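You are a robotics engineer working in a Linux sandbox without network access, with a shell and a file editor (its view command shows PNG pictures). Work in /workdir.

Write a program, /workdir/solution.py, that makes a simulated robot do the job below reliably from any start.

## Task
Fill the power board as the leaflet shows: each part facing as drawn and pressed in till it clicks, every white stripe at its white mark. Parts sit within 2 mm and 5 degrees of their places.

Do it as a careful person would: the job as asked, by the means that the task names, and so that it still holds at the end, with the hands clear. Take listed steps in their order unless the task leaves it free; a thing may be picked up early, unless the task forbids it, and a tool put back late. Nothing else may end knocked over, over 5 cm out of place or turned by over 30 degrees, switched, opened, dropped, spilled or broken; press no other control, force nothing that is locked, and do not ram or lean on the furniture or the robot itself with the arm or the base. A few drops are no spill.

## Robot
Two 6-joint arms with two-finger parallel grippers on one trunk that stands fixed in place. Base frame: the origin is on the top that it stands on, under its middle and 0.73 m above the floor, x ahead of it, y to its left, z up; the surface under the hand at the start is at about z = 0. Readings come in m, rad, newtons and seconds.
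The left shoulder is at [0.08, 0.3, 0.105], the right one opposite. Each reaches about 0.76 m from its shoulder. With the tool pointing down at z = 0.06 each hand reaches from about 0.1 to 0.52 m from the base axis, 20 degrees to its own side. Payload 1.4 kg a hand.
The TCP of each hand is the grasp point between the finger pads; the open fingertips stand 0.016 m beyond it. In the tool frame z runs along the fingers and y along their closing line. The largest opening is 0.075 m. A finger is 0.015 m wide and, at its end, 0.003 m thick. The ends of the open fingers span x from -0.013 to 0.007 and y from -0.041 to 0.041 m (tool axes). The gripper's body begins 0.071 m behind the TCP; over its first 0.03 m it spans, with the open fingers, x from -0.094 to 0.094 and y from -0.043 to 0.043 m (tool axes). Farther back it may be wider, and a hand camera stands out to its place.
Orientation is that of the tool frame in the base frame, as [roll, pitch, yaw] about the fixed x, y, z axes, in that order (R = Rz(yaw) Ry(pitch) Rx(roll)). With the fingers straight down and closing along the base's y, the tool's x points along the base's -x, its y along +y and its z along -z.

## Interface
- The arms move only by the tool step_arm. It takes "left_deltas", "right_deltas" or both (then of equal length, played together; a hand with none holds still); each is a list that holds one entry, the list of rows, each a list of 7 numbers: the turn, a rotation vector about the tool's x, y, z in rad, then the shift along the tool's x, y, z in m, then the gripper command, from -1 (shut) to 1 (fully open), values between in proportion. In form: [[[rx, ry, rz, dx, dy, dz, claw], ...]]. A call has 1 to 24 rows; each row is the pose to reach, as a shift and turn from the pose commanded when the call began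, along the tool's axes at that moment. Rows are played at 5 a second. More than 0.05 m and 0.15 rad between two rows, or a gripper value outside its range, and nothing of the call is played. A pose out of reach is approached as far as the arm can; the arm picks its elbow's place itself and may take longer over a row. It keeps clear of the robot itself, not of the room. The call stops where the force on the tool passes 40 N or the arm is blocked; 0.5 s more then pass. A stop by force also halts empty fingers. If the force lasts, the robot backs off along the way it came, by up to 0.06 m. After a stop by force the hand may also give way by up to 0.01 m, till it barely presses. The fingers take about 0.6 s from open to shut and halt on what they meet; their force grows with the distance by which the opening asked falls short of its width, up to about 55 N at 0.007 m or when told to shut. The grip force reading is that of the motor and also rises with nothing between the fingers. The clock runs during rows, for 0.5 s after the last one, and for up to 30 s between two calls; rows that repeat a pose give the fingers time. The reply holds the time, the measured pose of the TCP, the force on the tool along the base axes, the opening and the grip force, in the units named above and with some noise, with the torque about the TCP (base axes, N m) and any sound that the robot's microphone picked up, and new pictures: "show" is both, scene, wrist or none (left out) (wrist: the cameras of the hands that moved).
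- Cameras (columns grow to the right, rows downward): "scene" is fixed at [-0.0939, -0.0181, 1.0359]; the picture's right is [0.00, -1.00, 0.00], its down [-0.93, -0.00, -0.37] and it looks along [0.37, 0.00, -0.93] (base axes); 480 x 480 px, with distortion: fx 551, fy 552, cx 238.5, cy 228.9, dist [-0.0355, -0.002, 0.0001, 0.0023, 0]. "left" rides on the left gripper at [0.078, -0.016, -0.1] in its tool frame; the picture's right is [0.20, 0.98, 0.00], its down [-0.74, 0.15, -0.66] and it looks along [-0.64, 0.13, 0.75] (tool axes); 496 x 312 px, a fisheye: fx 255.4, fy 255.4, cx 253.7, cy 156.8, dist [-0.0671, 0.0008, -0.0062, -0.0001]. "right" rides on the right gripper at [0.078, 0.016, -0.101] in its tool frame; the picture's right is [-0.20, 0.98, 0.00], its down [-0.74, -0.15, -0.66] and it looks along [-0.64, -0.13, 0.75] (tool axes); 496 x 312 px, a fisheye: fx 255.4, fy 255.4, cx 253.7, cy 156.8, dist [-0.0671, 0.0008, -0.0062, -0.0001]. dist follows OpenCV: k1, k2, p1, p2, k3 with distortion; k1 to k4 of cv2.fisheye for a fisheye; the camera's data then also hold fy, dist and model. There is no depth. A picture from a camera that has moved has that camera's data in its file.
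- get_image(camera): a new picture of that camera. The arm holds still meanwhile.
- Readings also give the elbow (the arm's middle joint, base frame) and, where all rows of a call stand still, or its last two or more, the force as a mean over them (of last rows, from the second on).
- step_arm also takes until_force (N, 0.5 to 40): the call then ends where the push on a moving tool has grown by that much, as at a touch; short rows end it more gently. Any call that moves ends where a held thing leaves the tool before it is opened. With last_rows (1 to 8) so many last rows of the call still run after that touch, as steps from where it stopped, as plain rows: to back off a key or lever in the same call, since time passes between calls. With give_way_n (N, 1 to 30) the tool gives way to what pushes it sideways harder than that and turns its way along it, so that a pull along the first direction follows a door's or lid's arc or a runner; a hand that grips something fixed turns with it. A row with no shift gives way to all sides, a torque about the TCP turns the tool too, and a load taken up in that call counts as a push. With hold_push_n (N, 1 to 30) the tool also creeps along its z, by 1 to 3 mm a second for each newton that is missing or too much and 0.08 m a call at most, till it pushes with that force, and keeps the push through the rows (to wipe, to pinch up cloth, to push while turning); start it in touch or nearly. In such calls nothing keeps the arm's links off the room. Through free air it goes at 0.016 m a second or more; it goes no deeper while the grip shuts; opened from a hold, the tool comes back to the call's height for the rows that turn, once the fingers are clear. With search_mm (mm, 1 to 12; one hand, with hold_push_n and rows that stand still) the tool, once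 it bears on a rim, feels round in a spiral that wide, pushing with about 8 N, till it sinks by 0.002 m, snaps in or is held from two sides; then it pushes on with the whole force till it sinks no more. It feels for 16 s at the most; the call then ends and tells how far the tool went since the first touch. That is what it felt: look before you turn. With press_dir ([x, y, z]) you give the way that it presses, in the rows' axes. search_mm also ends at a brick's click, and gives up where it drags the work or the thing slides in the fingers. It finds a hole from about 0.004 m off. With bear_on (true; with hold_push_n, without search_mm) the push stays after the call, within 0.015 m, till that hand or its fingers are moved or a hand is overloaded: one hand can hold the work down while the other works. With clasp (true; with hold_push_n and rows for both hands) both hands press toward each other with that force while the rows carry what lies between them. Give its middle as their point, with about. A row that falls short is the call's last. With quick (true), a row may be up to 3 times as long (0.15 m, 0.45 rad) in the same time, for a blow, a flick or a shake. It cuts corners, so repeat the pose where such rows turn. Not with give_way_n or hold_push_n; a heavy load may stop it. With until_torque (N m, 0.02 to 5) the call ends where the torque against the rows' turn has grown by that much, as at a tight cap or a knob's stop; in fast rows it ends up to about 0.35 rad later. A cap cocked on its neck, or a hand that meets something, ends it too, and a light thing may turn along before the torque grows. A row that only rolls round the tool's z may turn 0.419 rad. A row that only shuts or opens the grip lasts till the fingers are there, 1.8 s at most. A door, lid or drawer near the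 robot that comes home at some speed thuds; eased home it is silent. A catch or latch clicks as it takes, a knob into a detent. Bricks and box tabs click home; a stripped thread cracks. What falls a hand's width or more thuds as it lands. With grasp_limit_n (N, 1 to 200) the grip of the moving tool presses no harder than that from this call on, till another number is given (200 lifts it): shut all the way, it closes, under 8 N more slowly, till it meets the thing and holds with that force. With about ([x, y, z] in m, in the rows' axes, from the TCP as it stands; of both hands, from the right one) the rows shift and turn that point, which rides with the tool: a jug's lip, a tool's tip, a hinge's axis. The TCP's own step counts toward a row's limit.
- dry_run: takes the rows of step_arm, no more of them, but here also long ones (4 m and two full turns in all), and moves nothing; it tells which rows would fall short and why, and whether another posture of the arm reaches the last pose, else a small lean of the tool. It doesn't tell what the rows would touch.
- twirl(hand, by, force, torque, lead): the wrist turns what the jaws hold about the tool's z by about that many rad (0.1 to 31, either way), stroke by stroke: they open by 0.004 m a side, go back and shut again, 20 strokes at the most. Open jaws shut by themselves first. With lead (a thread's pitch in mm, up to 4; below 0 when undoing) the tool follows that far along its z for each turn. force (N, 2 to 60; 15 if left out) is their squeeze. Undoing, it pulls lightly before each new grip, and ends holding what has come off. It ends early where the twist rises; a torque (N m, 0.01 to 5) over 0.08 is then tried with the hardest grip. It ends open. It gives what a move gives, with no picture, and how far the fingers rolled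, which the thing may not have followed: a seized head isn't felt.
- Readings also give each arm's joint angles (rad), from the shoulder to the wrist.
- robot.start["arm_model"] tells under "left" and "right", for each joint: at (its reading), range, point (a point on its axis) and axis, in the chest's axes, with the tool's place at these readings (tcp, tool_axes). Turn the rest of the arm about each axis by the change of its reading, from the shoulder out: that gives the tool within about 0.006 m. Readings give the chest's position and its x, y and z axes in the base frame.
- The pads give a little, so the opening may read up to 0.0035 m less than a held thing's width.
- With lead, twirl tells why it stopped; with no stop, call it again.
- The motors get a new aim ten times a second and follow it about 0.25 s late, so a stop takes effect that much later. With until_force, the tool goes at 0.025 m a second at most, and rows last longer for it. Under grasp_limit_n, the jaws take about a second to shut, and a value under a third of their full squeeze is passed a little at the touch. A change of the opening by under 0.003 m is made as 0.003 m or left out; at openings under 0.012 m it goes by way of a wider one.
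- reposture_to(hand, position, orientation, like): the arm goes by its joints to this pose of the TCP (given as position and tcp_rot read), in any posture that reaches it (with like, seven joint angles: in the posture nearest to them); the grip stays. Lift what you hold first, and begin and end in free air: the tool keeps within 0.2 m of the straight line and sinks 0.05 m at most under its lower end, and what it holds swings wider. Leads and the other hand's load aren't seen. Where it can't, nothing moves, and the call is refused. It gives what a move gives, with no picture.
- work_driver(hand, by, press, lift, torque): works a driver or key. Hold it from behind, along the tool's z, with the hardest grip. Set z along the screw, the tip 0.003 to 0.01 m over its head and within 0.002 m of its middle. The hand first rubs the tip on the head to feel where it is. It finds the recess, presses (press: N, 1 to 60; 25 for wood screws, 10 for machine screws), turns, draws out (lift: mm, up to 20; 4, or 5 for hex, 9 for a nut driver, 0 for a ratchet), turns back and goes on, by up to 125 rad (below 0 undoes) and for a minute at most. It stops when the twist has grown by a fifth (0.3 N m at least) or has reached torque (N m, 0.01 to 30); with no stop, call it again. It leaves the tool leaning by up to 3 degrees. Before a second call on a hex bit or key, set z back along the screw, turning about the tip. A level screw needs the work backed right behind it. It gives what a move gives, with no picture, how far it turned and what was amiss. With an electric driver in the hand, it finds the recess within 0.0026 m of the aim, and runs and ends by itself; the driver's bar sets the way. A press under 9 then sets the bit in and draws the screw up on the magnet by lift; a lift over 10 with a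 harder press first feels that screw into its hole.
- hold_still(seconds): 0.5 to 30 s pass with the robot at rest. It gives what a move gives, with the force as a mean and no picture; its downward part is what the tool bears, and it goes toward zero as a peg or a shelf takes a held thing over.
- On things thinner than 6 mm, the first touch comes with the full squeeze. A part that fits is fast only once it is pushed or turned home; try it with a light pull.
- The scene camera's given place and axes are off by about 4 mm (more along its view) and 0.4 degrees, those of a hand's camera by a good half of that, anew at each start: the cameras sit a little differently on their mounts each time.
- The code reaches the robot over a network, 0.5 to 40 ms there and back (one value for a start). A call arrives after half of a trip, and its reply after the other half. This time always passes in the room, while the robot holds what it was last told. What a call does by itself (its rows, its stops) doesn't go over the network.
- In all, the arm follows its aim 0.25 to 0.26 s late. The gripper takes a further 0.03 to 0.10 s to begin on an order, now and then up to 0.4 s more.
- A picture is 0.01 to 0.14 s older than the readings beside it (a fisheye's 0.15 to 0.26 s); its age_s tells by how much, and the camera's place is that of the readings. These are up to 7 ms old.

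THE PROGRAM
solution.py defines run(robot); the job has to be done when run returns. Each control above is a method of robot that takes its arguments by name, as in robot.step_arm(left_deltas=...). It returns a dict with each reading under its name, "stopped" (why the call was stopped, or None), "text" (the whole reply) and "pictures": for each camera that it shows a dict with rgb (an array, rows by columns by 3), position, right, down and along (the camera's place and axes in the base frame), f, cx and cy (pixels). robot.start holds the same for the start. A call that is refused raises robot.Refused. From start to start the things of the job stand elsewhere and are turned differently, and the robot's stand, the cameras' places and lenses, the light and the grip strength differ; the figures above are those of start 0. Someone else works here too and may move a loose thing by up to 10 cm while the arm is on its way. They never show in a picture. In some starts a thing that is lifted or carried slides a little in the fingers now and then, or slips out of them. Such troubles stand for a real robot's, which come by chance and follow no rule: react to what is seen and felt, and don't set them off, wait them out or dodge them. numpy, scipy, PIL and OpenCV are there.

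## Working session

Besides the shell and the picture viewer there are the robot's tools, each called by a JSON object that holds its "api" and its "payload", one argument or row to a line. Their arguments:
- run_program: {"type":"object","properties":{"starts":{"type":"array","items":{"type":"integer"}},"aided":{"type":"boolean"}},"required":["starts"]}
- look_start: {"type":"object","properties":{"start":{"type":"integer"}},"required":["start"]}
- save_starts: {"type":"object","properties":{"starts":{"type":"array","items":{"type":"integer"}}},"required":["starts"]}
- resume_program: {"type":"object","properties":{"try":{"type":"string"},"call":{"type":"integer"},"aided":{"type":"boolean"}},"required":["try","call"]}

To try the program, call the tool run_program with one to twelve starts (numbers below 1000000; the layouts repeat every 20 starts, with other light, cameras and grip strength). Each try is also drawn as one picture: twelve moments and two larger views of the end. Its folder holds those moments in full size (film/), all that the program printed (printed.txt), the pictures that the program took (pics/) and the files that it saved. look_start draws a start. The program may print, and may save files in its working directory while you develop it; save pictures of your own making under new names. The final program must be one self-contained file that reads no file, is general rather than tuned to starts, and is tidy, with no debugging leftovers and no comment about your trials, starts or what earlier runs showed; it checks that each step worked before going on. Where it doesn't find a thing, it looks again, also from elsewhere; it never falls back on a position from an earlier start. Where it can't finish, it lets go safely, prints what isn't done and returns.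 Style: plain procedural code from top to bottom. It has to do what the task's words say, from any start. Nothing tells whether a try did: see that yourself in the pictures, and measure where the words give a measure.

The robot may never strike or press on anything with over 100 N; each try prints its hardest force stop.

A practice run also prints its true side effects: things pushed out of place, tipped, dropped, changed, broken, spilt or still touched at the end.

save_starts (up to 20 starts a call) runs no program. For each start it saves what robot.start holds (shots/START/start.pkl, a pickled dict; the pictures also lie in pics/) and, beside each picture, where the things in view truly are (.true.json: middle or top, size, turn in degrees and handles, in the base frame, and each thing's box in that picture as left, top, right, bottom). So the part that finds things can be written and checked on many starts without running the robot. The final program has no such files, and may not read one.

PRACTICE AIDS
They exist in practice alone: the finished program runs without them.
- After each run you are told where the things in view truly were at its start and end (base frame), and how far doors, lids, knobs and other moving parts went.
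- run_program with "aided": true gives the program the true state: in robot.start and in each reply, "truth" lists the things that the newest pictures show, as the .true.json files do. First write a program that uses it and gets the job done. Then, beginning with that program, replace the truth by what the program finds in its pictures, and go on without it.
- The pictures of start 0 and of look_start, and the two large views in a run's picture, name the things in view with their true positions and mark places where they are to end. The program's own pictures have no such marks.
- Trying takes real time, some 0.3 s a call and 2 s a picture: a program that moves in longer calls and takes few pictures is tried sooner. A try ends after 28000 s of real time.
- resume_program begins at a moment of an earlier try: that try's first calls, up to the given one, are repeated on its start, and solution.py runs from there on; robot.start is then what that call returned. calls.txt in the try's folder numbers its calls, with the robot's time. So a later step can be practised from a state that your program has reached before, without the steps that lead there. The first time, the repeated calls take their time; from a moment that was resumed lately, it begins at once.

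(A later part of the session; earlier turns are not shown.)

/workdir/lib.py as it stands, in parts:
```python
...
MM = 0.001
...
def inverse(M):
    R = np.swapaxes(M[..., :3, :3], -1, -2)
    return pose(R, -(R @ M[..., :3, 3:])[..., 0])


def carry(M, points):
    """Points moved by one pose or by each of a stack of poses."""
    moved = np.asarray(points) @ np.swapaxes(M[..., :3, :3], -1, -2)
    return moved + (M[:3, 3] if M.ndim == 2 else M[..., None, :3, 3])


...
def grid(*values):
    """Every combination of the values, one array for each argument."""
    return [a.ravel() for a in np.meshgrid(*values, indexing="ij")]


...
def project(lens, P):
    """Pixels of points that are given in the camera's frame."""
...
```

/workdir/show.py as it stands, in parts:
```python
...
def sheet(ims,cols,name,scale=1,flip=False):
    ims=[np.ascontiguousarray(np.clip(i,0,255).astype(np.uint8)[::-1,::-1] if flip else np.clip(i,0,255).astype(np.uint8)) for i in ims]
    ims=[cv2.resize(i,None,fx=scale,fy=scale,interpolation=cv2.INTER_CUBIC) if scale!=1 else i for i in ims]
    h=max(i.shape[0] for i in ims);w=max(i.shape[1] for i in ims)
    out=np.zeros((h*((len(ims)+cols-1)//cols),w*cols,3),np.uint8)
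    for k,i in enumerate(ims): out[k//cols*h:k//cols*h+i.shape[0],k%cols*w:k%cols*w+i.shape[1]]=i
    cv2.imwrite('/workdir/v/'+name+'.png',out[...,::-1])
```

```bash
cd /workdir; cat src/20_calib.py src/25_room.py src/30_motion.py
```

```text
# ---------------------------------------------------------------- self-calibration on the board's print
# now.errors: the board's x, y, z and heading; then for each arm six joint offsets, six errors of the camera's mount,
# four of sag and six of the arm's foot.

ARM_ERRORS = {"left": slice(4, 26), "right": slice(26, 48)}
BACKLASH = np.array([0.003, 0.0013, 0.0005, 0.0005, 0.0014, 0.001])
READING_NOISE = np.diag([0.0018] * 3 + [0.0005] * 3) ** 2
MASSES = [(1, 1.3, (0, 0, 0.13)), (2, 0.9, (0.12, 0, 0.05)), (3, 0.45, (0.06, 0, 0.03)), (4, 0.4, (0.03, 0, 0)), (5, 0.7, (0.015, 0, 0.08))]


def usual_errors():
    """The mean and the covariance of now.errors before anything is seen."""
    mean = [[0, 0.007, 0.005, 0, 0, 0] + [0] * 6 + [0.0005, 0, 0.006, 0.006] + [0.0045 * SIDE[hand], -0.015, 0, 0, 0, -0.001] for hand in HANDS]
    arm = np.diag([0.008, 0.009, 0.009, 0.04, 0.035, 0.045] + [0.004] * 3 + [0.002] * 3 + [0.001, 0.0015, 0.003, 0.004]
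                  + [0.003, 0.005, 0.002, 0.003, 0.003, 0.002])
    arm[19, 3] = 0.009
    root = block_diag(np.diag([0.03, 0.03, 0.0003, 0.03]), arm, arm)
    return np.r_[0.34, 0, BOARD_TOP, 0, np.ravel(mean)], root @ root.T


def set_errors(errors):
    now.errors = errors
    now.base = {hand: shift(shoulder(hand)) @ nudge(errors[ARM_ERRORS[hand]][16:]) @ shift(-shoulder(hand)) for hand in HANDS}


def board_pose():
    return pose(turn(now.errors[3] * Z), now.errors[:3])


def weight_torques(hand, q):
    """The torques that the arm's weight puts on its second to fifth joint, less their usual values."""
    frames = links(hand, q)
    axes = [frames[1][:3, 1], frames[2][:3, 1], frames[3][:3, 1], SIDE[hand] * frames[4][:3, 2]]
    moments = np.cumsum([9.81 * mass * carry(frames[k], middle) for k, mass, middle in MASSES[::-1]], 0)[::-1]
    weights = np.cumsum([9.81 * mass for _, mass, _ in MASSES[::-1]])[::-1]
    arms = [moments[j] - weights[j] * frames[j + 1][:3, 3] for j in range(4)]
    return np.array([a[1] * r[0] - a[0] * r[1] for a, r in zip(axes, arms)]) - [7.5, 5.3, 0.4, 0]


def joint_errors(hand, q):
    """True less read joint angles."""
    errors = now.errors[ARM_ERRORS[hand]]
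    return errors[:6] + np.r_[0, errors[12:16] * weight_torques(hand, q), 0]


def camera_mount(hand):
    return now.mount[hand] @ nudge(now.errors[ARM_ERRORS[hand]][6:12])


def read_tool(hand):
    return pose(Rotation.from_euler("xyz", now.reading[hand + "_tcp_rot"]).as_matrix(), now.reading[hand + "_position"])


def read_joints(hand):
    return joints_for(hand, now.base[hand] @ read_tool(hand))


def taut_joints(hand):
    """The read joint angles less the play that the motors have taken up."""
    q = read_joints(hand)
    return q - BACKLASH * np.clip((now.aim[hand] - q) / 0.004, -1, 1)


def true_joints(hand):
    q = taut_joints(hand)
    return q + joint_errors(hand, q)


def true_tool(hand):
    return tool_pose(hand, true_joints(hand))


def expected_camera(hand, q):
    """The camera's pose over the board at these read joint angles, and how it depends on now.errors."""
    angles = q + joint_errors(hand, q)
    camera = tool_pose(hand, angles) @ camera_mount(hand)
    by_joints, J = jacobian(hand, angles, camera), np.zeros((6, len(now.errors)))
    J[:, ARM_ERRORS[hand]] = np.c_[by_joints, np.eye(6), by_joints[:, 1:5] * weight_torques(hand, q), carry_nudge(shift(-shoulder(hand)) @ camera)]
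    J[:, :4] = -carry_nudge(shift(-now.errors[:3]) @ camera)[:, [3, 4, 5, 2]]
    return inverse(board_pose()) @ camera, J


def calibrate():
    """Fits now.errors to all the sights of the board."""
    for _ in range(2 if len(now.sights) < 12 else 1):
        trust = np.linalg.inv(now.first_spread)
        pull = trust @ (now.first_errors - now.errors)
        for sight in now.sights:
            camera, J = expected_camera(sight.hand, sight.q)
            blend = np.linalg.inv(np.eye(6) + sight.told @ READING_NOISE)
            miss = sight.told @ gap(camera, sight.camera) + sight.pull
            trust += J.T @ blend @ sight.told @ J
            pull += J.T @ blend @ miss
        now.spread = np.linalg.inv(trust)
        set_errors(now.errors + now.spread @ pull)


def place_view(view):
    """Sets the camera's pose of a hand's picture from the joint angles and, where it shows, from the board."""
    camera, J = expected_camera(view.hand, view.q)
    fitted, told, pull, view.marks = register(view, camera, J @ now.spread @ J.T + READING_NOISE)
    if view.marks >= 10:
        now.sights = [s for s in now.sights if s.hand != view.hand or s.marks > view.marks + 5 or abs(s.q - view.q).max() > 0.15]
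        now.sights.append(Record(hand=view.hand, q=view.q, camera=fitted, told=told, pull=pull, marks=view.marks))
        calibrate()
    view.camera = board_pose() @ (fitted if view.marks >= 4 else camera)
    view.tool = view.camera @ inverse(camera_mount(view.hand))


# ---------------------------------------------------------------- the robot's shape and what it must keep clear of (mm)

FINGER = [(16, -11, 5, 3), (-10, -26, 8, 10), (-35, -56, 8, 19), (-50, -88, 8, 24)]
ARM_BALLS = [(1, 0, 0, 70, 40), (1, 0, 0, 135, 40), (1, 0, 0, 200, 40), (1, 0, 0, 264, 50), (2, 35, 0, 50, 42), (2, 95, 0, 60, 35),
             (2, 145, 0, 60, 33), (2, 195, 0, 60, 33), (2, 245, 0, 60, 43), (3, 35, 0, 35, 38), (3, 74, 0, 55, 38), (4, -5, 0, 0, 38)]
BENCH = [(-82, 82, -124, 124, 21.5), (-62, 62, 106, 124, 25), (-62, 62, -124, -106, 25), (-6, 26, 384, 416, 80), (-118, -62, 432, 478, 39), (-55, 75, -470, -340, 44),
         (-131, -89, -533, -347, 27), (-12, 102, -622, -508, 26)]
LEAFLETS = [(0, 215, 200), (570, 215, 175), (-570, 215, 175)]


def finger_balls():
    """Balls (x, y, z, radius) that fill a finger; y runs outward from its pad."""
    table, balls = np.array(FINGER[::-1], float), []
    for z in (14.5, 11, 7, 2, -4, -11, -19, -28, -38, -49):
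        low, high, thick = (np.interp(z, table[:, 0], table[:, k]) for k in (1, 2, 3))
        count = int((high - low) / max(0.8 * thick, 5)) + 1
        balls += [(x, thick / 2, z, thick / 2) for x in np.linspace(low + thick / 2, high - thick / 2, count)]
    return np.array(balls) * MM


FINGER_BALLS = finger_balls()


def hand_balls(hand, opening):
    """Balls that fill the gripper, in the tool's frame."""
    body = [(x, y, -73, 18) for x in (-76, -55, -34, -13) for y in (-25, 0, 25)] + [(-44, 0, -103, 32), (-44, 0, -133, 32), (-74, 0, -95, 20)]
    camera = [(x, -SIDE[hand] * x / 5, -116, 9) for x in (-5, 10, 25, 40, 55)] + [(81, -16 * SIDE[hand], -108, 19)]
    finger = FINGER_BALLS + [0, opening / 2, 0, 0]
    return np.concatenate([finger, finger * [1, -1, 1, 1], np.array(body + camera) * MM])


def move_balls(M, balls):
    middles = carry(M, balls[:, :3])
    return np.concatenate([middles, np.broadcast_to(balls[:, 3:], middles.shape[:-1] + (1,))], -1)


def arm_balls(hand, q):
    frames, balls = links(hand, q), np.array(ARM_BALLS)
    return np.concatenate([move_balls(frames[k], balls[balls[:, 0] == k, 1:] * MM) for k in (1, 2, 3, 4)], -2)


def block(M, low, high):
    """A box between two corners in the frame M: the pose that leads into its own frame, and its half size."""
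    low, high = np.array(low) * MM, np.array(high) * MM
    return inverse(M @ shift((low + high) / 2)), (high - low) / 2


def fixed_blocks():
    """The table, the robot's feet and mast, and the fittings round the board."""
    level, base = board_pose() @ shift(-now.errors[2] * Z), np.eye(4)
    blocks = [block(base, (-2000, -2000, -500), (2000, 2000, 0)), block(base, (-45, -45, 0), (45, 45, 25)),
              block(base, (-25, -25, 0), (25, 25, 900))]
    blocks += [block(shift([0.06, y, 0]), *box) for y in (-0.3, 0.3)
               for box in (((-40, -100, 0), (40, 100, 22)), ((-45, -45, 0), (55, 45, 140)))]
    blocks += [block(level, (x0, y0, 0), (x1, y1, top)) for x0, x1, y0, y1, top in BENCH]
    return blocks + [block(level @ pose(turn(0.55 * Y), [foot * MM, y * MM, 0]), (0, -half, 0), (200, half, 320)) for y, half, foot in LEAFLETS]


def block_distances(balls, blocks):
    """How far each ball (last axis but one) is from the nearest block."""
    flat = np.nan_to_num(balls.reshape(-1, 4).astype(np.float32))
    low, high = flat[:, :3].min(0), flat[:, :3].max(0)
    nearest = np.full(len(flat), 0.1, np.float32)
    for into, half in blocks:
        if (abs(carry(into, (low + high) / 2)) - half - abs(into[:3, :3]) @ (high - low) / 2).max() < 0.1:
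            out = abs(np.float32(into[:3, :3]) @ flat[:, :3].T + np.float32(into[:3, 3:])) - np.float32(half[:, None])
            nearest = np.minimum(nearest, np.sqrt((np.maximum(out, 0) ** 2).sum(0)) + np.minimum(out.max(0), 0))
    return (nearest - flat[:, 3]).reshape(balls.shape[:-1])


def ball_distance(a, b):
    """The least distance between two sets of balls, or between those of two stacks."""
    a, b = a.astype(np.float32), b.astype(np.float32)
    squares = (a[..., :3] ** 2).sum(-1)[..., None] + (b[..., :3] ** 2).sum(-1)[..., None, :] - 2 * a[..., :3] @ np.swapaxes(b[..., :3], -1, -2)
    return (np.sqrt(np.maximum(squares, 0)) - a[..., 3:] - b[..., None, :, 3]).min((-1, -2))


def rough_balls(hand, opening, load=()):
    """Fewer and larger balls round the gripper and its load."""
    finger = np.array([(-3, 2, 9, 9), (-7, 4, -6, 16), (-8, 8, -28, 18), (-35, 8, -30, 18), (-10, 12, -48, 18), (-42, 12, -50, 18),
                       (-72, 12, -52, 18)]) * MM + [0, opening / 2, 0, 0]
    return np.concatenate([finger, finger * [1, -1, 1, 1], hand_balls(hand, opening)[2 * len(FINGER_BALLS):], np.reshape(load, (-1, 4))])


def body_balls(hand, q, opening=None):
    tool = rough_balls(hand, now.opening[hand] if opening is None else opening, load_balls(hand))
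    return np.concatenate([arm_balls(hand, q), move_balls(tool_pose(hand, q), tool)], -2)


def self_room(hand, arm, tool):
    """The room between the hand and its own upper arm."""
    return ball_distance(arm[..., :4, :], np.concatenate([arm[..., 10:, :], tool], -2)) - 0.01


def clearance(hand, q, blocks, other=None, opening=None):
    """The room round the arm at each set of joint angles. The robot's own parts count as 1 cm larger."""
    balls = body_balls(hand, q, opening)
    room = np.minimum(block_distances(balls[..., 2:, :], blocks).min(-1), self_room(hand, balls[..., :12, :], balls[..., 12:, :]))
    return room if other is None else np.minimum(room, ball_distance(balls, other) - 0.01)


def within_limits(q, margin=0.05):
    return ((q > LIMITS[:, 0] + margin) & (q < LIMITS[:, 1] - margin)).all(-1)


def way_is_free(hand, path, blocks, other, ends):
    """Whether the arm keeps 2 cm clear along the path, or nearly as much as its ends have, near them."""
    fine = np.concatenate([np.linspace(a, b, int(abs(b - a).max() / 0.07) + 2) for a, b in zip(path, path[1:])])
    needed = np.minimum.reduce([np.minimum(room - 0.003 + 0.05 * abs(fine - q).max(1), 0.02) for q, room in ends])
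    return all((clearance(hand, fine[k::4], blocks, other) > needed[k::4]).all() for k in (2, 0, 1, 3) if len(fine) > k)


def find_way(hand, goal, blocks):
    """A path of joint angles to the goal, straight or by way of one or two other postures; None where there is none."""
    start, other = true_joints(hand), body_balls(OTHER[hand], true_joints(OTHER[hand]))
    ends = [(q, clearance(hand, q, blocks, other)) for q in (start, goal)]
    if way_is_free(hand, [start, goal], blocks, other, ends):
        return [goal]
    count = 500
    scatter = now.chance.normal(size=(count, 1, 6)) * now.chance.uniform(0.05, 0.6, (count, 1, 1)) * [0.7, 1, 1, 1, 0.7, 0.7]
    shares = np.sort(now.chance.uniform(-0.3, 1.3, (count, 2, 1)).clip(0, 1), 1)
    vias = start + shares * (goal - start) + scatter
    vias = vias[within_limits(vias).all(1)]
    vias = vias[(clearance(hand, vias, blocks, other) > 0.02).all(1)]
    lengths = [sum(np.linalg.norm(b - a) for a, b in zip([start, *via], [*via, goal])) for via in vias]
    return next(([*via, goal] for via in vias[np.argsort(lengths)] if way_is_free(hand, [start, *via, goal], blocks, other, ends)), None)


def depth_image(view, balls, blocks):
    """For each pixel, how far away the nearest of the balls and blocks is; zero outside the lens's circle."""
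    height, width = view.rgb.shape[:2]
    lines = rays(view.lens, np.stack(np.meshgrid(np.arange(0.5, width, 2), np.arange(0.5, height, 2)), -1)).reshape(-1, 3)
    depth = np.where(lines[:, 2] > 0.5, 9, 0).astype(np.float32)
    for into, half in blocks:
        M = into @ view.camera
        pace = np.float32(M[:3, :3] @ lines.T + 1e-9)
        a, b = np.float32(-half - M[:3, 3])[:, None] / pace, np.float32(half - M[:3, 3])[:, None] / pace
        enter, leave = np.minimum(a, b).max(0), np.maximum(a, b).min(0)
        depth = np.where((enter < leave) & (enter > 0), np.minimum(depth, enter), depth)
    depth = cv2.resize(depth.reshape(height // 2, width // 2), (width, height), interpolation=cv2.INTER_NEAREST)
    nearest, middles = np.full_like(depth, 9), carry(inverse(view.camera), balls[:, :3])
    ranges = np.linalg.norm(middles, axis=1)
    for k in np.argsort(-ranges):
        if ranges[k] > 2 * balls[k, 3] + 0.02 and middles[k, 2] > 0.35 * ranges[k]:
            radius = view.lens["f"] * np.arcsin(balls[k, 3] / ranges[k]) * (1.1 + 0.15 * (1 - middles[k, 2] / ranges[k])) + 2.5
            cv2.circle(nearest, np.round(project(view.lens, middles[k])).astype(int), int(radius), float(ranges[k]), -1)
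    return np.minimum(depth, nearest)


# ---------------------------------------------------------------- motion

FRICTION = np.array([0.005, 0.019, 0.0145, 0.0105, 0.012, 0.011])
WIDEST = 0.075


def note(reply):
    now.reading = reply
    return reply


def play(aims, opening=None, **options):
    """Commands the hands through rows of joint angles; aims and opening are keyed by hand. Returns why it stopped."""
    now.opening.update(opening or {})
    count, first = max(len(rows) for rows in aims.values()), 0
    aims = {hand: np.array([rows[min(i, len(rows) - 1)] for i in range(count)]) for hand, rows in aims.items()}
    while first < count:
        deltas, last = {}, min(first + 24, count)
        for hand, rows in aims.items():
            origin, claw = tool_pose(hand, now.aim[hand]), float(np.clip(2 * now.opening[hand] / WIDEST - 1, -1, 1))
            deltas[hand] = [gap(origin, G).tolist() + [claw] for G in tool_pose(hand, rows[first:last])]
            last = min([last] + [first + i for i, row in enumerate(deltas[hand]) if np.linalg.norm(row[:3]) > 2.5])
        reply = note(now.robot.step_arm(**{hand + "_deltas": [rows[:last - first]] for hand, rows in deltas.items()}, **options))
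        trouble = reply["stopped"] or ("out of reach" if "out of reach" in reply["text"] else None)
        for hand, rows in aims.items():
            now.aim[hand] = read_joints(hand) if trouble else rows[last - 1]
            now.sure[hand] &= not trouble and "hold_push_n" not in options
        if trouble:
            return trouble
        first = last
    return None


def spaced(hand, path, shift_step, turn_step, eased):
    """Rows along a path of joint angles, no farther apart than the steps."""
    fine = np.concatenate([np.linspace(a, b, 12, endpoint=False) for a, b in zip(path, path[1:])] + [path[-1:]])
    G = tool_pose(hand, fine)
    D = inverse(G[:-1]) @ G[1:]
    turned = np.arccos(np.clip((np.trace(D[:, :3, :3], axis1=1, axis2=2) - 1) / 2, -1, 1))
    steps = np.maximum.reduce([np.linalg.norm(D[:, :3, 3], axis=1) / shift_step, turned / turn_step,
                               abs(np.diff(fine, axis=0)).max(1) / (1.2 * turn_step)])
    along = np.r_[0, np.cumsum(steps + 1e-9)]
    pace = np.r_[0.5, np.ones(max(int(along[-1] - 0.3), 0)), 0.6, 0.2] if eased else np.ones(int(along[-1]) + 1)
    wanted = np.cumsum(pace) / pace.sum() * along[-1]
    return np.stack([np.interp(wanted, along, fine[:, j]) for j in range(6)], -1)


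def aims_along(hand, path, shift_step, turn_step, rest=1, eased=True):
    """Rows of aims that make the true joint angles follow the path, leading each joint by its friction."""
    rows = spaced(hand, np.array([true_joints(hand), *path]), shift_step, turn_step, eased)
    going = np.clip(np.diff(np.r_[[true_joints(hand)], rows], axis=0) / 0.0015, -1, 1)
    errors = np.linspace(joint_errors(hand, read_joints(hand)), joint_errors(hand, rows[-1]), len(rows) + 1)[1:]
    aims = np.clip(rows - errors + (FRICTION + BACKLASH) * going, LIMITS[:, 0] + 0.003, LIMITS[:, 1] - 0.003)
    return list(aims) + [aims[-1]] * rest


def travel(hand, goal, rest=3):
    """Moves the arm briskly through free air to these true joint angles. Tells whether it got there."""
    for attempt in range(3):
        if not now.sure[hand]:
            set_aim(hand)
        path = find_way(hand, goal, all_blocks())
        if path is not None and not play({hand: aims_along(hand, path, 0.07 / (1 + attempt), 0.28 / (1 + attempt), rest)}, quick=True):
            return True
    return False


def line(A, B, count=5):
    """Poses along the straight way from A to B."""
    v = gap(A, B)
    return np.array([A @ nudge(v * k / count) for k in range(1, count + 1)])


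def glide(hand, G, step=0.02, **options):
    """Moves the tool straight to the true pose G."""
    return play({hand: aims_along(hand, joints_for(hand, line(true_tool(hand), G)), step, 0.07)}, **options)


def set_aim(hand):
    """Gives the arm an absolute aim where it stands, so that what it is commanded is known again."""
    q = np.clip(read_joints(hand), LIMITS[:, 0] + 0.02, LIMITS[:, 1] - 0.02)
    G = inverse(now.base[hand]) @ tool_pose(hand, q)
    try:
        note(now.robot.reposture_to(hand=hand, position=G[:3, 3].tolist(), orientation=Rotation.from_matrix(G[:3, :3]).as_euler("xyz").tolist()))
        now.aim[hand], now.sure[hand] = q, True
    except now.robot.Refused:
        pass


def make_view(name, picture):
    lens = {key: picture[key] for key in ("f", "fy", "cx", "cy", "dist", "model")}
    view = Record(hand=name, lens=lens, rgb=picture["rgb"].astype(np.float32), camera=given_place(picture))
    view.grey, view.free = view.rgb[..., :2].mean(-1), np.ones(view.rgb.shape[:2], np.float32)
    if name != "scene":
        view.q, view.width = taut_joints(name), now.reading[name + "_width"]
        place_view(view)
    return view


def look(name):
    return make_view(name, now.robot.get_image(camera=name)["pictures"][name])


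def begin(robot):
    now.robot, now.reading, now.sights = robot, robot.start, []
    now.opening, now.sure, now.held = dict.fromkeys(HANDS, WIDEST), dict.fromkeys(HANDS, False), dict.fromkeys(HANDS)
    now.chance, now.things, now.unseen = np.random.default_rng(0), [], []
    now.aim = {hand: read_joints(hand) for hand in HANDS}
    now.mount = {hand: inverse(read_tool(hand)) @ given_place(robot.start["pictures"][hand]) for hand in HANDS}
    now.first_errors, now.first_spread = usual_errors()
    now.spread = now.first_spread
    set_errors(now.first_errors)
```

```bash
cd /workdir; cat src/40_things.py src/50_grasps.py; cat dev.py
```

```text
# ---------------------------------------------------------------- what is known of the things on the bench

# The parts in the leaflet's order, with the place (mm, board frame) of the middle of each one's underside.
PLACES = [("fuse", (-34, -13, 2)), ("fuse", (-61, -13, 2)), ("relay", (-53, 87, 0)), ("relay", (-53, 44, 0)),
          ("terminal block", (-55, -78, 0)), ("choke", (-2, 8, 0)), ("transformer", (-4, 75, 0)), ("control card", (-7, -67, 2)),
          ("rectifier", (49, -72, 0)), ("capacitor", (49, 83, 0)), ("capacitor", (49, 38, 0)), ("capacitor", (49, -7, 0))]
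SOCKETS = [((x - 8, y - 4, 0), (x + 8, y + 4, 14)) for x in (-34, -61) for y in (-28, 2)] + [((-11, -98, 0), (-3, -36, 10))]


def place_pose(place):
    return board_pose() @ shift(np.array(PLACES[place][1]) * MM)


def pose_of(thing):
    """A thing's pose in the base frame. thing.pose is given in the frame of the hand that holds it, else of the board."""
    return (true_tool(thing.hand) if thing.hand else board_pose()) @ thing.pose


def middle_of(thing):
    return carry(pose_of(thing), thing.model.middle)


def load_balls(hand):
    thing = now.held[hand]
    if thing is None:
        return []
    half = (thing.model.high - thing.model.low) / 2
    radius = min(half.min() + 0.002, 0.012)
    spots = np.stack(grid(*[np.linspace(-1, 1, int(h / radius + 0.8)) * max(h - 0.7 * radius, 0) for h in half]), -1)
    return move_balls(thing.pose, np.c_[thing.model.middle + spots, np.full(len(spots), radius)])


def thing_blocks(thing, P):
    """Boxes round a thing at the pose P."""
    main = [points for _, points in SHAPES[thing.kind] if np.ptp(points, axis=0).min() > 1.5 or np.ptp(points, axis=0).max() > 30]
    return [block(P, points.min(0), points.max(0)) for points in (main if len(main) <= 3 else [np.concatenate(main)])]


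def all_blocks(but=None):
    blocks = fixed_blocks() + [block(board_pose(), *corners) for corners in SOCKETS] + now.unseen
    return blocks + [b for thing in now.things if thing is not but and not thing.hand for b in thing_blocks(thing, pose_of(thing))]


def spread_about(model, P, angles, shifts):
    """The covariance along a part's axes of doubts that are given along the base's axes, about the part's middle."""
    A = carry_nudge(shift(-carry(P, model.middle)) @ P)
    return A @ np.diag(np.r_[np.broadcast_to(angles, 3), np.broadcast_to(shifts, 3)] ** 2) @ A.T


def resting_turns(kind):
    """The ways in which a part can lie, the usual one first."""
    if kind == "fuse":
        return np.eye(3)[None]
    if kind == "capacitor":
        return np.concatenate([turns(0, np.pi / 2) @ turns(2, np.arange(12) * np.pi / 6), turns(0, np.array([0, np.pi]))])
    tips = {"transformer": (-139, 139, -92, 92), "choke": (-95, 95)}.get(kind, (-90, 90))
    return np.concatenate([turns(1, np.radians([*tips, 0, 180])), turns(0, np.radians([90, -90]))])


def resting_poses(kind, rests, headings, spots):
    """A part's poses for every rest, heading and spot (a point under its middle)."""
    model = model_of(kind)
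    r, h, s = grid(np.arange(len(rests)), headings, np.arange(len(spots)))
    body = model.corners[model.corners[:, 2] >= 0] - model.middle
    R = turns(2, h) @ rests[r]
    return pose(R, spots[s] - R @ model.middle - (rests[:, 2] @ body.T).min(1)[r, None] * Z)


def joint_likeness(views, model, poses, stride=1):
    """The mean likeness over the pictures that have the part in sight."""
    scores, shares = np.array([likeness(view, model, poses, stride) for view in views]).swapaxes(0, 1)
    return scores.sum(0) / np.maximum(shares.mean(1).sum(), 0.8)


def locate(views, kind, spot, reach, rests):
    """The likeness and the pose of a part that lies near the spot."""
    model = model_of(kind)
    steps = np.arange(-reach, reach + 0.001, max(0.14 * model.size, 0.005) if kind != "fuse" else 0.004)
    spots = spot + np.stack(grid(steps, steps, [0]), -1)
    poses = resting_poses(kind, rests, np.arange(12 if kind == "fuse" else 24) * np.pi / 12, spots)
    scores = np.concatenate([joint_likeness(views, model, some, 4) for some in np.array_split(poses, len(poses) // 1500 + 1)])
    found = []
    for _ in range(5):
        P = poses[scores.argmax()]
        scores[np.einsum("nij,ij->n", poses[:, :3, :3], P[:3, :3]) > 2.7] -= 0.3
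        P = best_near(views, model, P, spread_about(model, P, (0.08, 0.08, 0.12), (0.003, 0.003, 0.003)), 4, 80)
        found.append((joint_likeness(views, model, P[None])[0], P))
    return max(found, key=lambda pair: pair[0])


# ---------------------------------------------------------------- choosing grasps

# Where a part can be gripped: the closing axis, the part's width along it, and the middle and half size of the faces (mm).
GRIPS = {
    "fuse": [(0, 9.8, (0, 0, 5), (0, 10, 0)), (1, 38, (0, 0, 5), (3.5, 0, 3.5))],
    "relay": [(0, 16, (0, 0, 11), (0, 14.5, 11)), (1, 29, (0, 0, 11), (8, 0, 11))],
    "terminal block": [(0, 16, (0, 0, 10), (0, 16, 10)), (1, 32, (0, 0, 10), (8, 0, 10))],
    "choke": [(0, 12, (0, 0, 19), (0, 11, 12)), (1, 32, (0, 0, 1.5), (9, 0, 1.5))],
    "transformer": [(0, 30, (0, 0, 20.5), (0, 11, 8)), (1, 42, (0, 0, 19), (8, 0, 19))],
    "control card": [(0, 10.8, (-4.6, 0, 24), (0, 17, 11)), (1, 54, (0, 0, 20), (0, 0, 20))],
    "rectifier": [(0, 21, (2.5, 0, 33), (0, 25, 7)), (1, 50, (2.5, 0, 20), (10.5, 0, 20))],
    "capacitor": [(1, 35, (0, 0, 25), (0, 0, 24))],
}
PAD = np.array([-3, 0, 8]) * MM


def depth_in_pad(points):
    """How far inside the outline of a finger's pad points of the tool's frame lie."""
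    x, z = points[..., 0], points[..., 2]
    return np.minimum.reduce([0.016 - z, 0.006 - x, 0.87 * (x + 0.011) - 0.45 * (z - 0.016), z + 0.016, x + 0.02])


def hold_of(faces, T):
    """How firmly pads hold the faces with the tool at T (part's frame): the spread of the points that they surely cover."""
    points = inverse(T)[:, None, :3] @ np.concatenate([faces, np.ones(faces.shape[:-1] + (1,))], -1)[..., None]
    points = points[..., 0][..., [0, 1, 2]]
    weight = np.clip(depth_in_pad(points) / 0.004, 0, 1)
    total = weight.sum(1) + 1e-9
    middle = (weight[..., None] * points).sum(1) / total[:, None]
    spread = np.sqrt((weight * ((points - middle[:, None])[..., [0, 2]] ** 2).sum(-1)).sum(1) / total)
    return spread * np.minimum(np.sort(weight, 1)[:, -2], 1)


def pick_from(options, keep):
    return Record(**{key: value[keep] for key, value in vars(options).items()})


def joined(sets):
    return Record(**{key: np.concatenate([vars(options)[key] for options in sets]) for key in vars(sets[0])})


def gripper_balls(hand, G, openings):
    """The gripper's balls for a stack of tool poses and openings."""
    shut, wide = hand_balls(hand, 0), hand_balls(hand, 1)
    balls = shut + np.asarray(openings)[:, None, None] * (wide - shut)
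    return np.concatenate([balls[..., :3] @ np.swapaxes(G[:, :3, :3], 1, 2) + G[:, None, :3, 3], balls[..., 3:]], -1)


@cache
def grasps_of(kind):
    """Tool poses T in the part's frame at which it can be held, with the width, the faces and the firmness of each."""
    model, sets = model_of(kind), []
    for axis, width, middle, half in GRIPS[kind]:
        middle, half, closing = np.array(middle) * MM, np.array(half) * MM, np.eye(3)[axis]
        counts = np.where(half > 0, 7 if (half > 0).sum() == 2 else 49, 1)
        faces = middle + np.stack(grid(*[np.linspace(-h, h, n) for h, n in zip(half, counts)]), -1)
        spots = middle + np.stack(grid(*[np.linspace(-1, 1, 2 * int(h / 0.0055 + 0.5) + 1) * max(h - 0.002, 0) for h in half]), -1)
        tilt, flip, spot = grid(np.arange(36) * np.pi / 18, (1, -1), np.arange(len(spots)))
        z = turns(axis, tilt) @ -Z
        R = frame(z, np.cross(flip[:, None] * closing, z))
        T = pose(R, spots[spot] - R @ PAD)
        hold = hold_of(faces, T)
        balls = gripper_balls("left", T, np.full(len(T), width * MM + 0.003))
        keep = (hold > 0.002) & (block_distances(balls, thing_blocks(model, np.eye(4))).min(1) > 0)
        for spin in pose(turns(2, np.arange(12 if kind == "capacitor" else 1) * np.pi / 12)):
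            sets.append(Record(T=spin @ T[keep], width=np.full(keep.sum(), width * MM), hold=hold[keep],
                               faces=np.broadcast_to(np.float32(carry(spin, faces)), (keep.sum(), 49, 3))))
    return joined(sets)


def likenesses(kind):
    """Poses, in a part's frame, in which it looks and works the same."""
    about = shift([0, 0, 0.005]) @ pose(turns(1, np.radians([0, -10, 10, -20, 20]))) @ shift([0, 0, -0.005]) if kind == "fuse" else np.eye(4)[None]
    return np.concatenate([about, about @ pose(turns(2, np.pi))]) if kind in ("fuse", "choke") else about


def posture_cost(q):
    """Grows as the joints near their limits or the elbow straightens."""
    room = np.minimum(q - LIMITS[:, 0], LIMITS[:, 1] - q) - [0, 0, 0.25, 0, 0, 0]
    return (np.clip(1 - room / 0.25, 0, 3) ** 2).sum(-1)


def reachable(hand, G, back):
    """Which tool poses the arm can take, and also that far back along the tool and that far up."""
    return np.all([within_limits(joints_for(hand, M)) for M in (G, G @ shift(-back * Z), shift(back * Z) @ G)], 0)


def arm_has_room(hand, q, blocks):
    """Whether the arm itself is clear of the blocks, and the hand of the arm."""
    arm, tool = arm_balls(hand, q), move_balls(tool_pose(hand, q), rough_balls(hand, 0.05))
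    return (block_distances(arm[:, 2:], blocks).min(1) > 0.012) & (self_room(hand, arm, tool) > 0.004)


def weak_cost(hold):
    return np.clip(1 - hold / 0.0045, 0, 1) ** 2 * 8


def fittings(hand, thing, place, grasps):
    """Those of the grasps with which the hand can press the part into its place, the best first."""
    sets, blocks = [], all_blocks(but=thing)
    for same in likenesses(thing.kind):
        G = place_pose(place) @ same @ grasps.T
        options = pick_from(Record(**vars(grasps), G=G), G[:, 2, 2] < -np.cos(0.56))
        sets.append(pick_from(options, reachable(hand, options.G, 0.03)))
    options = joined(sets)
    if len(options.G) == 0:
        return options
    q = joints_for(hand, options.G)
    room = block_distances(gripper_balls(hand, options.G, options.width + 0.005), blocks).min(1)
    under = carry(inverse(options.T), np.array([[0, 0, thing.model.high[2] / 2]]))[:, 0] - PAD
    lever = np.linalg.norm((options.G[:, :2, :3] @ under[..., None])[..., 0], axis=1)
    options.cost = (np.arccos(-options.G[:, 2, 2].clip(-1, 1)) / 0.35) ** 2 + posture_cost(q) + weak_cost(options.hold) \
        + (lever / 0.005) ** 2 + 4 * np.clip(1 - room / 0.004, 0, 2) ** 2
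    options = pick_from(options, (room > (-0.003 if thing.kind == "fuse" else 0.0005)) & arm_has_room(hand, q, blocks))
    return pick_from(options, np.argsort(options.cost))


def pickings(hand, thing, P):
    """The grasps with which the hand can take up the part from the pose P, the best first."""
    grasps, blocks = grasps_of(thing.kind), all_blocks(but=thing)
    G = P @ grasps.T
    grasps = pick_from(grasps, (G[:, 2, 2] < -np.cos(0.62)) & (abs(G[:, 2, 1]) < (0.14 if thing.kind == "capacitor" else 0.5)))
    k, lean = grid(np.arange(len(grasps.T)), np.radians([0, -6, 6, -12, 12, -18, 18]))
    options = pick_from(grasps, k)
    options.lean, options.G = lean, P @ options.T @ shift(PAD) @ pose(turns(0, lean)) @ shift(-PAD)
    options = pick_from(options, reachable(hand, options.G, 0.03))
    if len(options.G) == 0:
        return options
    options.opening = np.minimum(options.width + 0.014, WIDEST)
    for _ in range(2):
        room = block_distances(gripper_balls(hand, options.G, options.opening)[:, :2 * len(FINGER_BALLS)], blocks).min(1)
        back = shift(-np.clip(0.0015 - room, 0, 0.01)[:, None] * Z)
        options.G, options.T = options.G @ back, options.T @ back
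    options.hold = hold_of(options.faces, options.T @ shift(-abs(np.sin(options.lean) * options.width / 2)[:, None] * Z))
    options = pick_from(options, options.hold > 0.0012)
    if len(options.G) == 0:
        return options
    q = joints_for(hand, options.G)
    sweep = [gripper_balls(hand, options.G @ shift(-back * Z), opening) for back, opening in ((0, options.width), (0, options.opening), (0.015, options.opening))]
    room = block_distances(np.concatenate(sweep, 1), blocks).min(1)
    lever = np.linalg.norm((carry(options.G, PAD[None])[:, 0] - carry(P, thing.model.middle))[:, :2], axis=1)
    options.cost = (np.arccos(-options.G[:, 2, 2].clip(-1, 1)) / 0.6) ** 2 + (options.lean * options.width / 0.004) ** 2 + posture_cost(q) \
        + weak_cost(options.hold) + (lever / 0.015) ** 2
    options = pick_from(options, (room > 0.0005) & within_limits(q) & arm_has_room(hand, q, blocks))
    return pick_from(options, np.argsort(options.cost))


def varied(options, count):
    """The best of the options that differ from one another."""
    left, kept = np.arange(len(options.T)), []
    while len(left) and len(kept) < count:
        kept.append(left[0])
        D = inverse(options.T[left[0]]) @ options.T[left] @ shift(PAD)
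        left = left[(np.trace(D[:, :3, :3], axis1=1, axis2=2) < 2.93) | (np.linalg.norm(D[:, :3, 3] - PAD, axis=1) > 0.003)]
    return pick_from(options, np.array(kept, int))


def room_between(giver, gives, takes):
    """The room between the two grippers while one takes the part from the other, for each pair of grasps."""
    a = [gripper_balls(giver, gives.T @ shift(-back * Z), gives.width + wider) for back, wider in ((0, 0), (0, 0.008))]
    b = [gripper_balls(OTHER[giver], takes.T @ shift(-back * Z), takes.width + wider) for back, wider in ((0, 0.012), (0, 0))]
    return np.array([np.minimum(ball_distance(a[0][i], b[0]), ball_distance(a[1][i], b[1])) for i in range(len(gives.T))])


def meeting(giver, thing, give, take, blocks):
    """The cost and the part's pose for handing it over with these two tool poses; None where the arms cannot meet."""
    taker, count = OTHER[giver], 12000
    R = Rotation.random(count, random_state=now.chance).as_matrix()
    R = R[((R @ give[:3, 2])[:, 2] < 0.1) & ((R @ take[:3, 2])[:, 2] < 0.1)]
    P = pose(R, now.chance.uniform([0.17, -0.15, 0.11], [0.4, 0.15, 0.24], (len(R), 3)) - R @ thing.model.middle)
    cost = 15 * P[:, 2, 3] + 5 * abs(P[:, 0, 3] - 0.22)
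    for hand, T in ((giver, give), (taker, take), (giver, give @ shift(-0.04 * Z)), (taker, take @ shift(-0.04 * Z))):
        q = joints_for(hand, P @ T)
        keep = within_limits(q, 0.1)
        P, cost = P[keep], (cost + posture_cost(q) / 2 + 0.2 * abs(q[:, 4] - np.pi / 2))[keep]
    for k in np.argsort(cost)[:40]:
        qa, qb = (joints_for(hand, P[k] @ T @ shift(np.array([0, -0.04])[:, None] * Z)) for hand, T in ((giver, give), (taker, take)))
        if min(clearance(giver, qa, blocks, arm_balls(taker, qb[0])).min(), clearance(taker, qb, blocks, arm_balls(giver, qa[0])).min()) > 0.018:
            return cost[k], P[k]
    return None


def best_pair(giver, thing, gives, takes):
    """The cheapest way of handing the part over from one of the first grasps to one of the second; None where there is none."""
    gives, takes = varied(gives, 30), varied(takes, 50)
    if len(gives.T) == 0 or len(takes.T) == 0:
        return None
    room = room_between(giver, gives, takes)
    cost = np.where(room > 0.002, gives.cost[:, None] + takes.cost + 6 * np.clip(1 - room / 0.008, 0, 1) ** 2, np.inf)
    for _ in range(6):
        i, j = np.unravel_index(cost.argmin(), cost.shape)
        if np.isinf(cost[i, j]):
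            break
        met = meeting(giver, thing, gives.T[i], takes.T[j], all_blocks(but=thing))
        if met:
            return Record(cost=cost[i, j] + met[0], give=pick_from(gives, i), take=pick_from(takes, j), P=met[1], room=room[i, j])
        cost[np.ix_(*[np.einsum("nij,ij->n", o.T[:, :3, :3], o.T[k, :3, :3]) > 2.8 for o, k in ((gives, i), (takes, j))])] = np.inf
    return None
from lib import *
import lib,pickle,time
np.set_printoptions(precision=4,suppress=True,linewidth=200)
def down(yaw=0,t=0,s=0,roll=0): return turn([0,0,yaw])@turn([s,0,0])@frame([np.sin(t),0,-np.cos(t)],np.array([-np.cos(t),0,-np.sin(t)]))@turn([0,0,roll])
def okq(q,m=.06): return ((q>LIMITS[:,0]+m)&(q<LIMITS[:,1]-m)).all(-1)
LOG=[]
def snap(h,tag=None):
    v=look(h); d=dict(vars(v)); d['rgb']=v.rgb.astype(np.uint8); d.pop('free'); d.pop('grey'); d['tag']=tag; d['board']=board_pose()
    d['tools']={k:true_tool(k) for k in HANDS}; d['widths']={k:now.reading[k+'_width'] for k in HANDS}; d['qs']={k:taut_joints(k) for k in HANDS}
    LOG.append(d); return v
def save(): pickle.dump(dict(log=LOG,errors=now.errors,mount=now.mount,truth=now.robot.start.get('truth'),sights=[vars(s) for s in now.sights]),open('log.pkl','wb'))
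def goto(h,G):
    ok=travel(h,joints_for(h,G))
    if not ok: print('NO WAY',h,G[:3,3])
    return ok
def park(h): return goto(h,pose(down(SIDE[h]*.3,.3),[.30,.42*SIDE[h],.17]))
def start(robot,n=5):
    begin(robot)
    tr={x['name']:x for x in robot.start['truth']}
    c=np.array(tr['gas nozzle']['centre'])-[.01,.4,0] if 'gas nozzle' in tr else np.array(tr['fan housing']['centre'])-[.01,-.405,0]
    now.first_errors[:2]=c[:2]
    now.unseen=[block(np.eye(4),(50,-700,0),(600,700,50))]
    rng=np.random.default_rng(1)
    for h in HANDS: park(h)
    for h in HANDS:
        s=SIDE[h];Gs=[]
        for roll in np.linspace(-1.3,1.3,n):
          for _ in range(3000):
            hd=np.arctan2(c[1]-.3*s,c[0]-.06)
            R=down(hd,rng.uniform(-.1,.6),rng.uniform(-.5,.5),roll+rng.uniform(-.3,.3))
            a=R@[-.4,0,.91]
            if a[2]>-.7: continue
            G=pose(R,np.r_[c[:2],.02]-a*rng.uniform(.2,.28)-R@[.078,0,-.1])
            if okq(joints_for(h,G),.1) and free(h,G)>.02: Gs.append(G); break
        for G in Gs:
            goto(h,G); v=snap(h,'cal'); print(h[0],v.marks,end=' ')
        park(h)
    print((now.errors*1000).round().astype(int).tolist())
def free(h,G): return clearance(h,joints_for(h,G),all_blocks(),body_balls(OTHER[h],true_joints(OTHER[h])))
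def views_of(h,target,rng,d0,d1,n=4000,room=.012,off=(.1,.45)):
    hd=np.arctan2(target[1]-.3*SIDE[h],target[0]-.06)
    R=turns(2,hd+np.zeros(n))@turns(0,rng.uniform(-1,1,n))@turns(1,-rng.uniform(-.6,1.2,n))@down()@turns(2,rng.uniform(-2,2,n))
    a=(R@camera_mount(h)[:3,:3]@unit(np.c_[rng.uniform(-.3,.3,n),-rng.uniform(*off,n),np.ones(n)])[...,None])[...,0]
    eye=target-a*rng.uniform(d0,d1,n)[:,None]
    G=pose(R,eye-R@camera_mount(h)[:3,3])
    ok=okq(joints_for(h,G),.08); G,a=G[ok],a[ok]
    if len(G)==0: return G,a
    ok=free(h,G)>room
    return G[ok],a[ok]
TRACE=open('trace.txt','w') if 'runs' in __import__('os').getcwd() else None
_play=lib.play
def trace(*a):
    if TRACE: print(*a,file=TRACE,flush=True)
def said(r): return [l for l in r['text'].split('\n') if l and not l.startswith(('t:','left_','right_','chest','left joints','right joints'))]
def play(aims,opening=None,**o):
    t=_play(aims,opening,**o); r=now.reading
    trace(r['t'],t or '',said(r) or '',{k:v for k,v in o.items() if k!='quick'} or '',*[f"{h[0]} p{(true_tool(h)[:3,3]*1000).round(1).tolist()} e{((now.aim[h]-read_joints(h))*1000).round().astype(int).tolist()} f{r[h+'_ft_force']} w{r[h+'_width']*1000:.1f} g{r[h+'_gripper_force']}".replace(', ',',') for h in aims])
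    return t
lib.play=play

KIND={'striped capacitor':'capacitor','board relay':'relay','ring choke':'choke','finned rectifier':'rectifier','board transformer':'transformer','terminal block':'terminal block','cartridge fuse':'fuse','control card':'control card','pink parts pad':'pink pad','grey parts pad':'grey pad'}
def true_pose(t):
    k=KIND[t['name']]; m=model_of(k)
    R=turn(np.radians(t['yaw'])*Z)@turn(np.radians(t['tilt'])*X)@turn((0 if k=='capacitor' else np.pi/2)*Z)
    if k=='fuse': R=turn(np.radians(t['yaw']+90)*Z)
    if 'pad' in k: return pose(R,[*t['centre'][:2],0])
    return pose(R,np.array(t['centre'])-R@m.middle)
def true_board(T):
    tr={x['name']:x for x in T}
    c=np.array(tr['gas nozzle']['centre'])-[.01,.4,0] if 'gas nozzle' in tr else np.array(tr['fan housing']['centre'])-[.01,-.405,0]
    return shift([c[0],c[1],BOARD_TOP])
def true_things(T):
    B=true_board(T); out=[Record(kind=KIND[t['name']],model=model_of(KIND[t['name']]),pose=inverse(B)@true_pose(t),hand=None,place=None) for t in T if t['name'] in KIND]
    for k,y in (('pink pad',.205),('grey pad',-.205)):
        if not any(t.kind==k for t in out): out.append(Record(kind=k,model=model_of(k),pose=shift([0,y,-BOARD_TOP]),hand=None,place=None))
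    return out
```

View /workdir/start0/pics/000_scene.png

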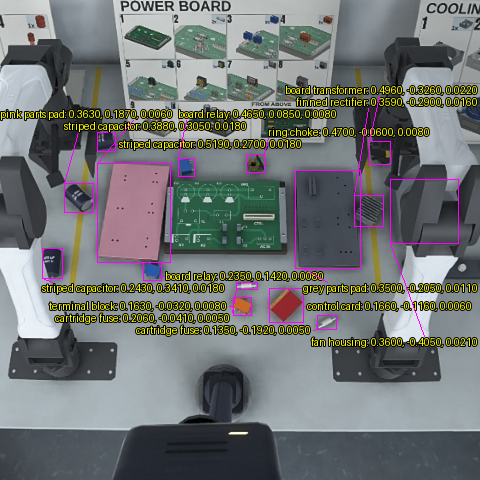

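```bash
cd /workdir; cat show.py ortho.py; cat fake.py; python - <<'E'
import pickle,numpy as np
for s in (0,5,8,19):
    d=pickle.load(open(f'runs/009_start{s}/log.pkl','rb'))
    print(s,[(i,v['hand'],v['marks'],(np.linalg.inv(v['board'])@v['camera'])[:3,3].round(3).tolist()) for i,v in enumerate(d['log']) if v['tag'] in('board','leaflet')])
E
```

```text
import cv2,numpy as np
def sheet(ims,cols,name,scale=1,flip=False):
    ims=[np.ascontiguousarray(np.clip(i,0,255).astype(np.uint8)[::-1,::-1] if flip else np.clip(i,0,255).astype(np.uint8)) for i in ims]
    ims=[cv2.resize(i,None,fx=scale,fy=scale,interpolation=cv2.INTER_CUBIC) if scale!=1 else i for i in ims]
    h=max(i.shape[0] for i in ims);w=max(i.shape[1] for i in ims)
    out=np.zeros((h*((len(ims)+cols-1)//cols),w*cols,3),np.uint8)
    for k,i in enumerate(ims): out[k//cols*h:k//cols*h+i.shape[0],k%cols*w:k%cols*w+i.shape[1]]=i
    cv2.imwrite('/workdir/v/'+name+'.png',out[...,::-1])
from fitdev import *
def faces(kind,F,step=.2,half=32,best=3):
    """orthographic pictures of the six faces, taken from the best views"""
    m=model_of(kind); ims=[]; u=np.arange(-half,half,step)*MM
    for n,up in ((-X,Z),(X,Z),(Y,Z),(Z,X),(-Z,X)):
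        right=np.cross(-n,up)
        O=m.middle+u[None,:,None]*right-u[:,None,None]*up+n*.06; O=O.reshape(-1,3)
        ins=m.planes[:,:3]@O.T+m.planes[:,3:]; pace=(m.planes[:,:3]@-n)[:,None]+1e-12
        en=np.maximum.reduceat(np.where(pace<0,-ins/pace,0),m.starts); lv=np.minimum.reduceat(np.where(pace>0,-ins/pace,1),m.starts)
        dep=np.where(en<lv,en,9).min(0); hit=dep<9
        sil=hit.reshape(len(u),-1); idx=ndimage.distance_transform_edt(~sil,return_indices=True)[1]
        dep=dep.reshape(sil.shape)[idx[0],idx[1]].ravel()
        Pts=O-n*dep[:,None]
        sc=[(unit(carry(inverse(f['P']),f['d']['camera'][:3,3])-m.middle)@n)+.3*f['s'] for f in F]
        acc=0
        ks=[k for k in np.argsort(sc)[::-1][:best] if sc[k]>max(sc)-.15]
        for k in ks:
            f=F[k]; acc=acc+sample(f['d']['rgb'].astype(np.float32),project(f['d']['lens'],carry(inverse(f['d']['camera'])@f['P'],Pts)),cv2.INTER_CUBIC)/len(ks)
        im=(255*(np.clip(acc,0,255).reshape(len(u),-1,3)/255)**.75).astype(np.uint8)
        D=np.where(sil,dep.reshape(sil.shape),1); e=(abs(np.diff(D,axis=0,append=1))>.0008)|(abs(np.diff(D,axis=1,append=1))>.0008)
        e[-1]=e[:,-1]=False; im[e&((np.indices(e.shape).sum(0)//2)%2==0)]=(0,255,0)
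        for v in range(-40,60,5):
            r=int((half-(v-m.middle@up/MM))/step); c=int((half+(v-m.middle@right/MM))/step)
            cv2.line(im,(0,r),(5,r),(255,255,0)); cv2.line(im,(c,0),(c,5),(255,255,0))
            if v%10==0: cv2.putText(im,str(v),(6,r+3),0,.3,(255,255,0)); cv2.putText(im,str(v),(c-6,14),0,.3,(255,255,0))
        ims.append(im)
    return ims
if __name__=='__main__':
    A=pickle.load(open('fits.pkl','rb')); ims=[]
    for kind in sys.argv[1:]:
        F=[f for f in A if f['kind']==kind and f['share']>.9]; m=model_of(kind); half=(m.high-m.low).max()/MM/2+4
        ims+=[i[:300,:300] for i in faces(kind,F,half/150,half)]
    sheet(ims,5,'a')
from lib import *
import pickle,json,glob
class Robot:
    class Refused(Exception): pass
    def __init__(s,n):
        st=pickle.load(open(f'/workdir/shots/{n}/start.pkl','rb')); st['truth']=json.load(open(glob.glob(f'/workdir/shots/{n}/pics/*scene*.true.json')[0]))['things']
        s.start=st; s.r=dict(st); s.r['stopped']=None; s.r['text']='';s.r['t']=0.
        s.G={h:pose(Rotation.from_euler('xyz',st[h+'_tcp_rot']).as_matrix(),st[h+'_position']) for h in HANDS}
    def put(s,h,G):
        s.G[h]=G; s.r[h+'_position']=G[:3,3]; s.r[h+'_tcp_rot']=Rotation.from_matrix(G[:3,:3]).as_euler('xyz')
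    def step_arm(s,**k):
        for h in HANDS:
            if h+'_deltas' in k:
                rows=np.array(k[h+'_deltas'][0]); Ms=[np.eye(4)]+[nudge(r[:6]) for r in rows]
                d=np.array([gap(a,b) for a,b in zip(Ms,Ms[1:])]); n=np.c_[np.linalg.norm(d[:,:3],axis=1),np.linalg.norm(d[:,3:],axis=1)]
                f=3 if k.get('quick') else 1
                if not (n.max(0)<[.15*f,.05*f]).all(): raise s.Refused(str(n))
                s.put(h,s.G[h]@Ms[-1]); s.r[h+'_width']=(rows[-1][6]+1)*.0375
        s.r['t']+=len(rows)*.2+.5
        return dict(s.r)
    def reposture_to(s,hand,position,orientation):
        s.put(hand,pose(Rotation.from_euler('xyz',orientation).as_matrix(),position)); s.r['t']+=1; return dict(s.r)
    def hold_still(s,seconds): return dict(s.r)
    def get_image(s,camera):
        p=dict(s.start['pictures'][camera]); p['rgb']=p['rgb']*0+100
        return dict(pictures={camera:p},truth=s.start['truth'])
if __name__=='__main__':
    import sys,solution,os,time
    os.chdir('/tmp'); r=Robot(int(sys.argv[1])); t=time.time(); solution.run(r); print('sim',r.r['t'],'cpu',time.time()-t)
0 [(30, 'left', 0, [-0.024, 0.103, 0.035]), (31, 'left', 8, [-0.062, -0.104, 0.043]), (32, 'left', 42, [-0.02, -0.057, 0.163]), (33, 'left', 0, [-0.182, -0.061, 0.024]), (34, 'left', 22, [-0.005, 0.083, 0.042]), (35, 'left', 60, [-0.046, -0.003, 0.17]), (36, 'left', 0, [-0.204, -0.006, 0.028]), (37, 'left', 34, [-0.022, 0.139, 0.032])]
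5 [(38, 'left', 27, [-0.056, 0.1, 0.038]), (39, 'left', 0, [-0.09, -0.108, 0.041]), (40, 'left', 28, [-0.032, -0.072, 0.174]), (41, 'left', 0, [-0.176, -0.05, 0.016]), (42, 'left', 9, [-0.009, 0.074, 0.028]), (43, 'left', 48, [-0.038, -0.021, 0.173]), (44, 'left', 0, [-0.22, 0.015, 0.019]), (45, 'left', 30, [-0.044, 0.125, 0.039])]
8 [(37, 'left', 30, [-0.054, 0.1, 0.04]), (38, 'left', 1, [-0.093, -0.103, 0.033]), (39, 'left', 31, [-0.005, -0.075, 0.166]), (40, 'left', 0, [-0.146, -0.06, 0.022]), (41, 'left', 13, [-0.016, 0.1, 0.035]), (42, 'left', 47, [-0.04, -0.022, 0.172]), (43, 'left', 0, [-0.199, -0.04, 0.021]), (44, 'left', 28, [-0.042, 0.126, 0.037])]
19 [(38, 'left', 0, [-0.08, 0.103, 0.035]), (39, 'left', 26, [-0.089, -0.101, 0.051]), (40, 'left', 38, [-0.005, -0.074, 0.168]), (41, 'left', 1, [-0.162, -0.03, 0.007]), (42, 'left', 25, [-0.004, 0.105, 0.034]), (43, 'left', 56, [-0.039, -0.02, 0.169]), (44, 'left', 1, [-0.222, -0.01, 0.016]), (45, 'left', 12, [-0.049, 0.131, 0.039])]
```

```bash
cd /workdir; cat > sock.py <<'E'
from lib import *
import pickle,show
def load(s): return pickle.load(open(f'runs/009_start{s}/log.pkl','rb'))
def draw(v,segs,box,sc=4):
    C=np.linalg.inv(v['board'])@v['camera']
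    px=project(v['lens'],carry(inverse(C),np.array(box)*MM)); c=px.mean(0); h=max(np.ptp(px,axis=0).max()/2+6,20)
    k=400/(2*h); M=np.array([[k,0,-k*(c[0]-h)],[0,k,-k*(c[1]-h)]])
    im=cv2.warpAffine(v['rgb'],M,(400,400),flags=cv2.INTER_CUBIC); im=(255*(im/255)**.8).astype(np.uint8)
    for a,b in segs:
        p=project(v['lens'],carry(inverse(C),np.linspace(a,b,12)*MM))@M[:,:2].T+M[:,2]
        for q in p: cv2.circle(im,np.round(q).astype(int),1,(255,0,0),-1)
    up=project(v['lens'],carry(inverse(C),np.mean(box,0)*MM+[[0,0,0],[0.001,0,.005]])); a=np.degrees(np.arctan2(*(up[1]-up[0])*[1,-1]))
    return cv2.warpAffine(im,cv2.getRotationMatrix2D((200,200),a,1),(400,400))
def edges(lo,hi):
    c=np.stack(grid(*zip(lo,hi)),-1).astype(float); return [(a,b) for i,a in enumerate(c) for b in c[i+1:] if (a!=b).sum()==1]
if __name__=='__main__':
    ims=[]
    for s,i in ((0,34),(0,35),(5,38),(19,39),(19,42),(8,42)):
        v=load(s)['log'][i]
        ims.append(draw(v,[],np.stack(grid((-70,-25),(-36,10),(0,14)),-1)))
    show.sheet(ims,3,'a')
E
python sock.py
```

```text
(no output)
```

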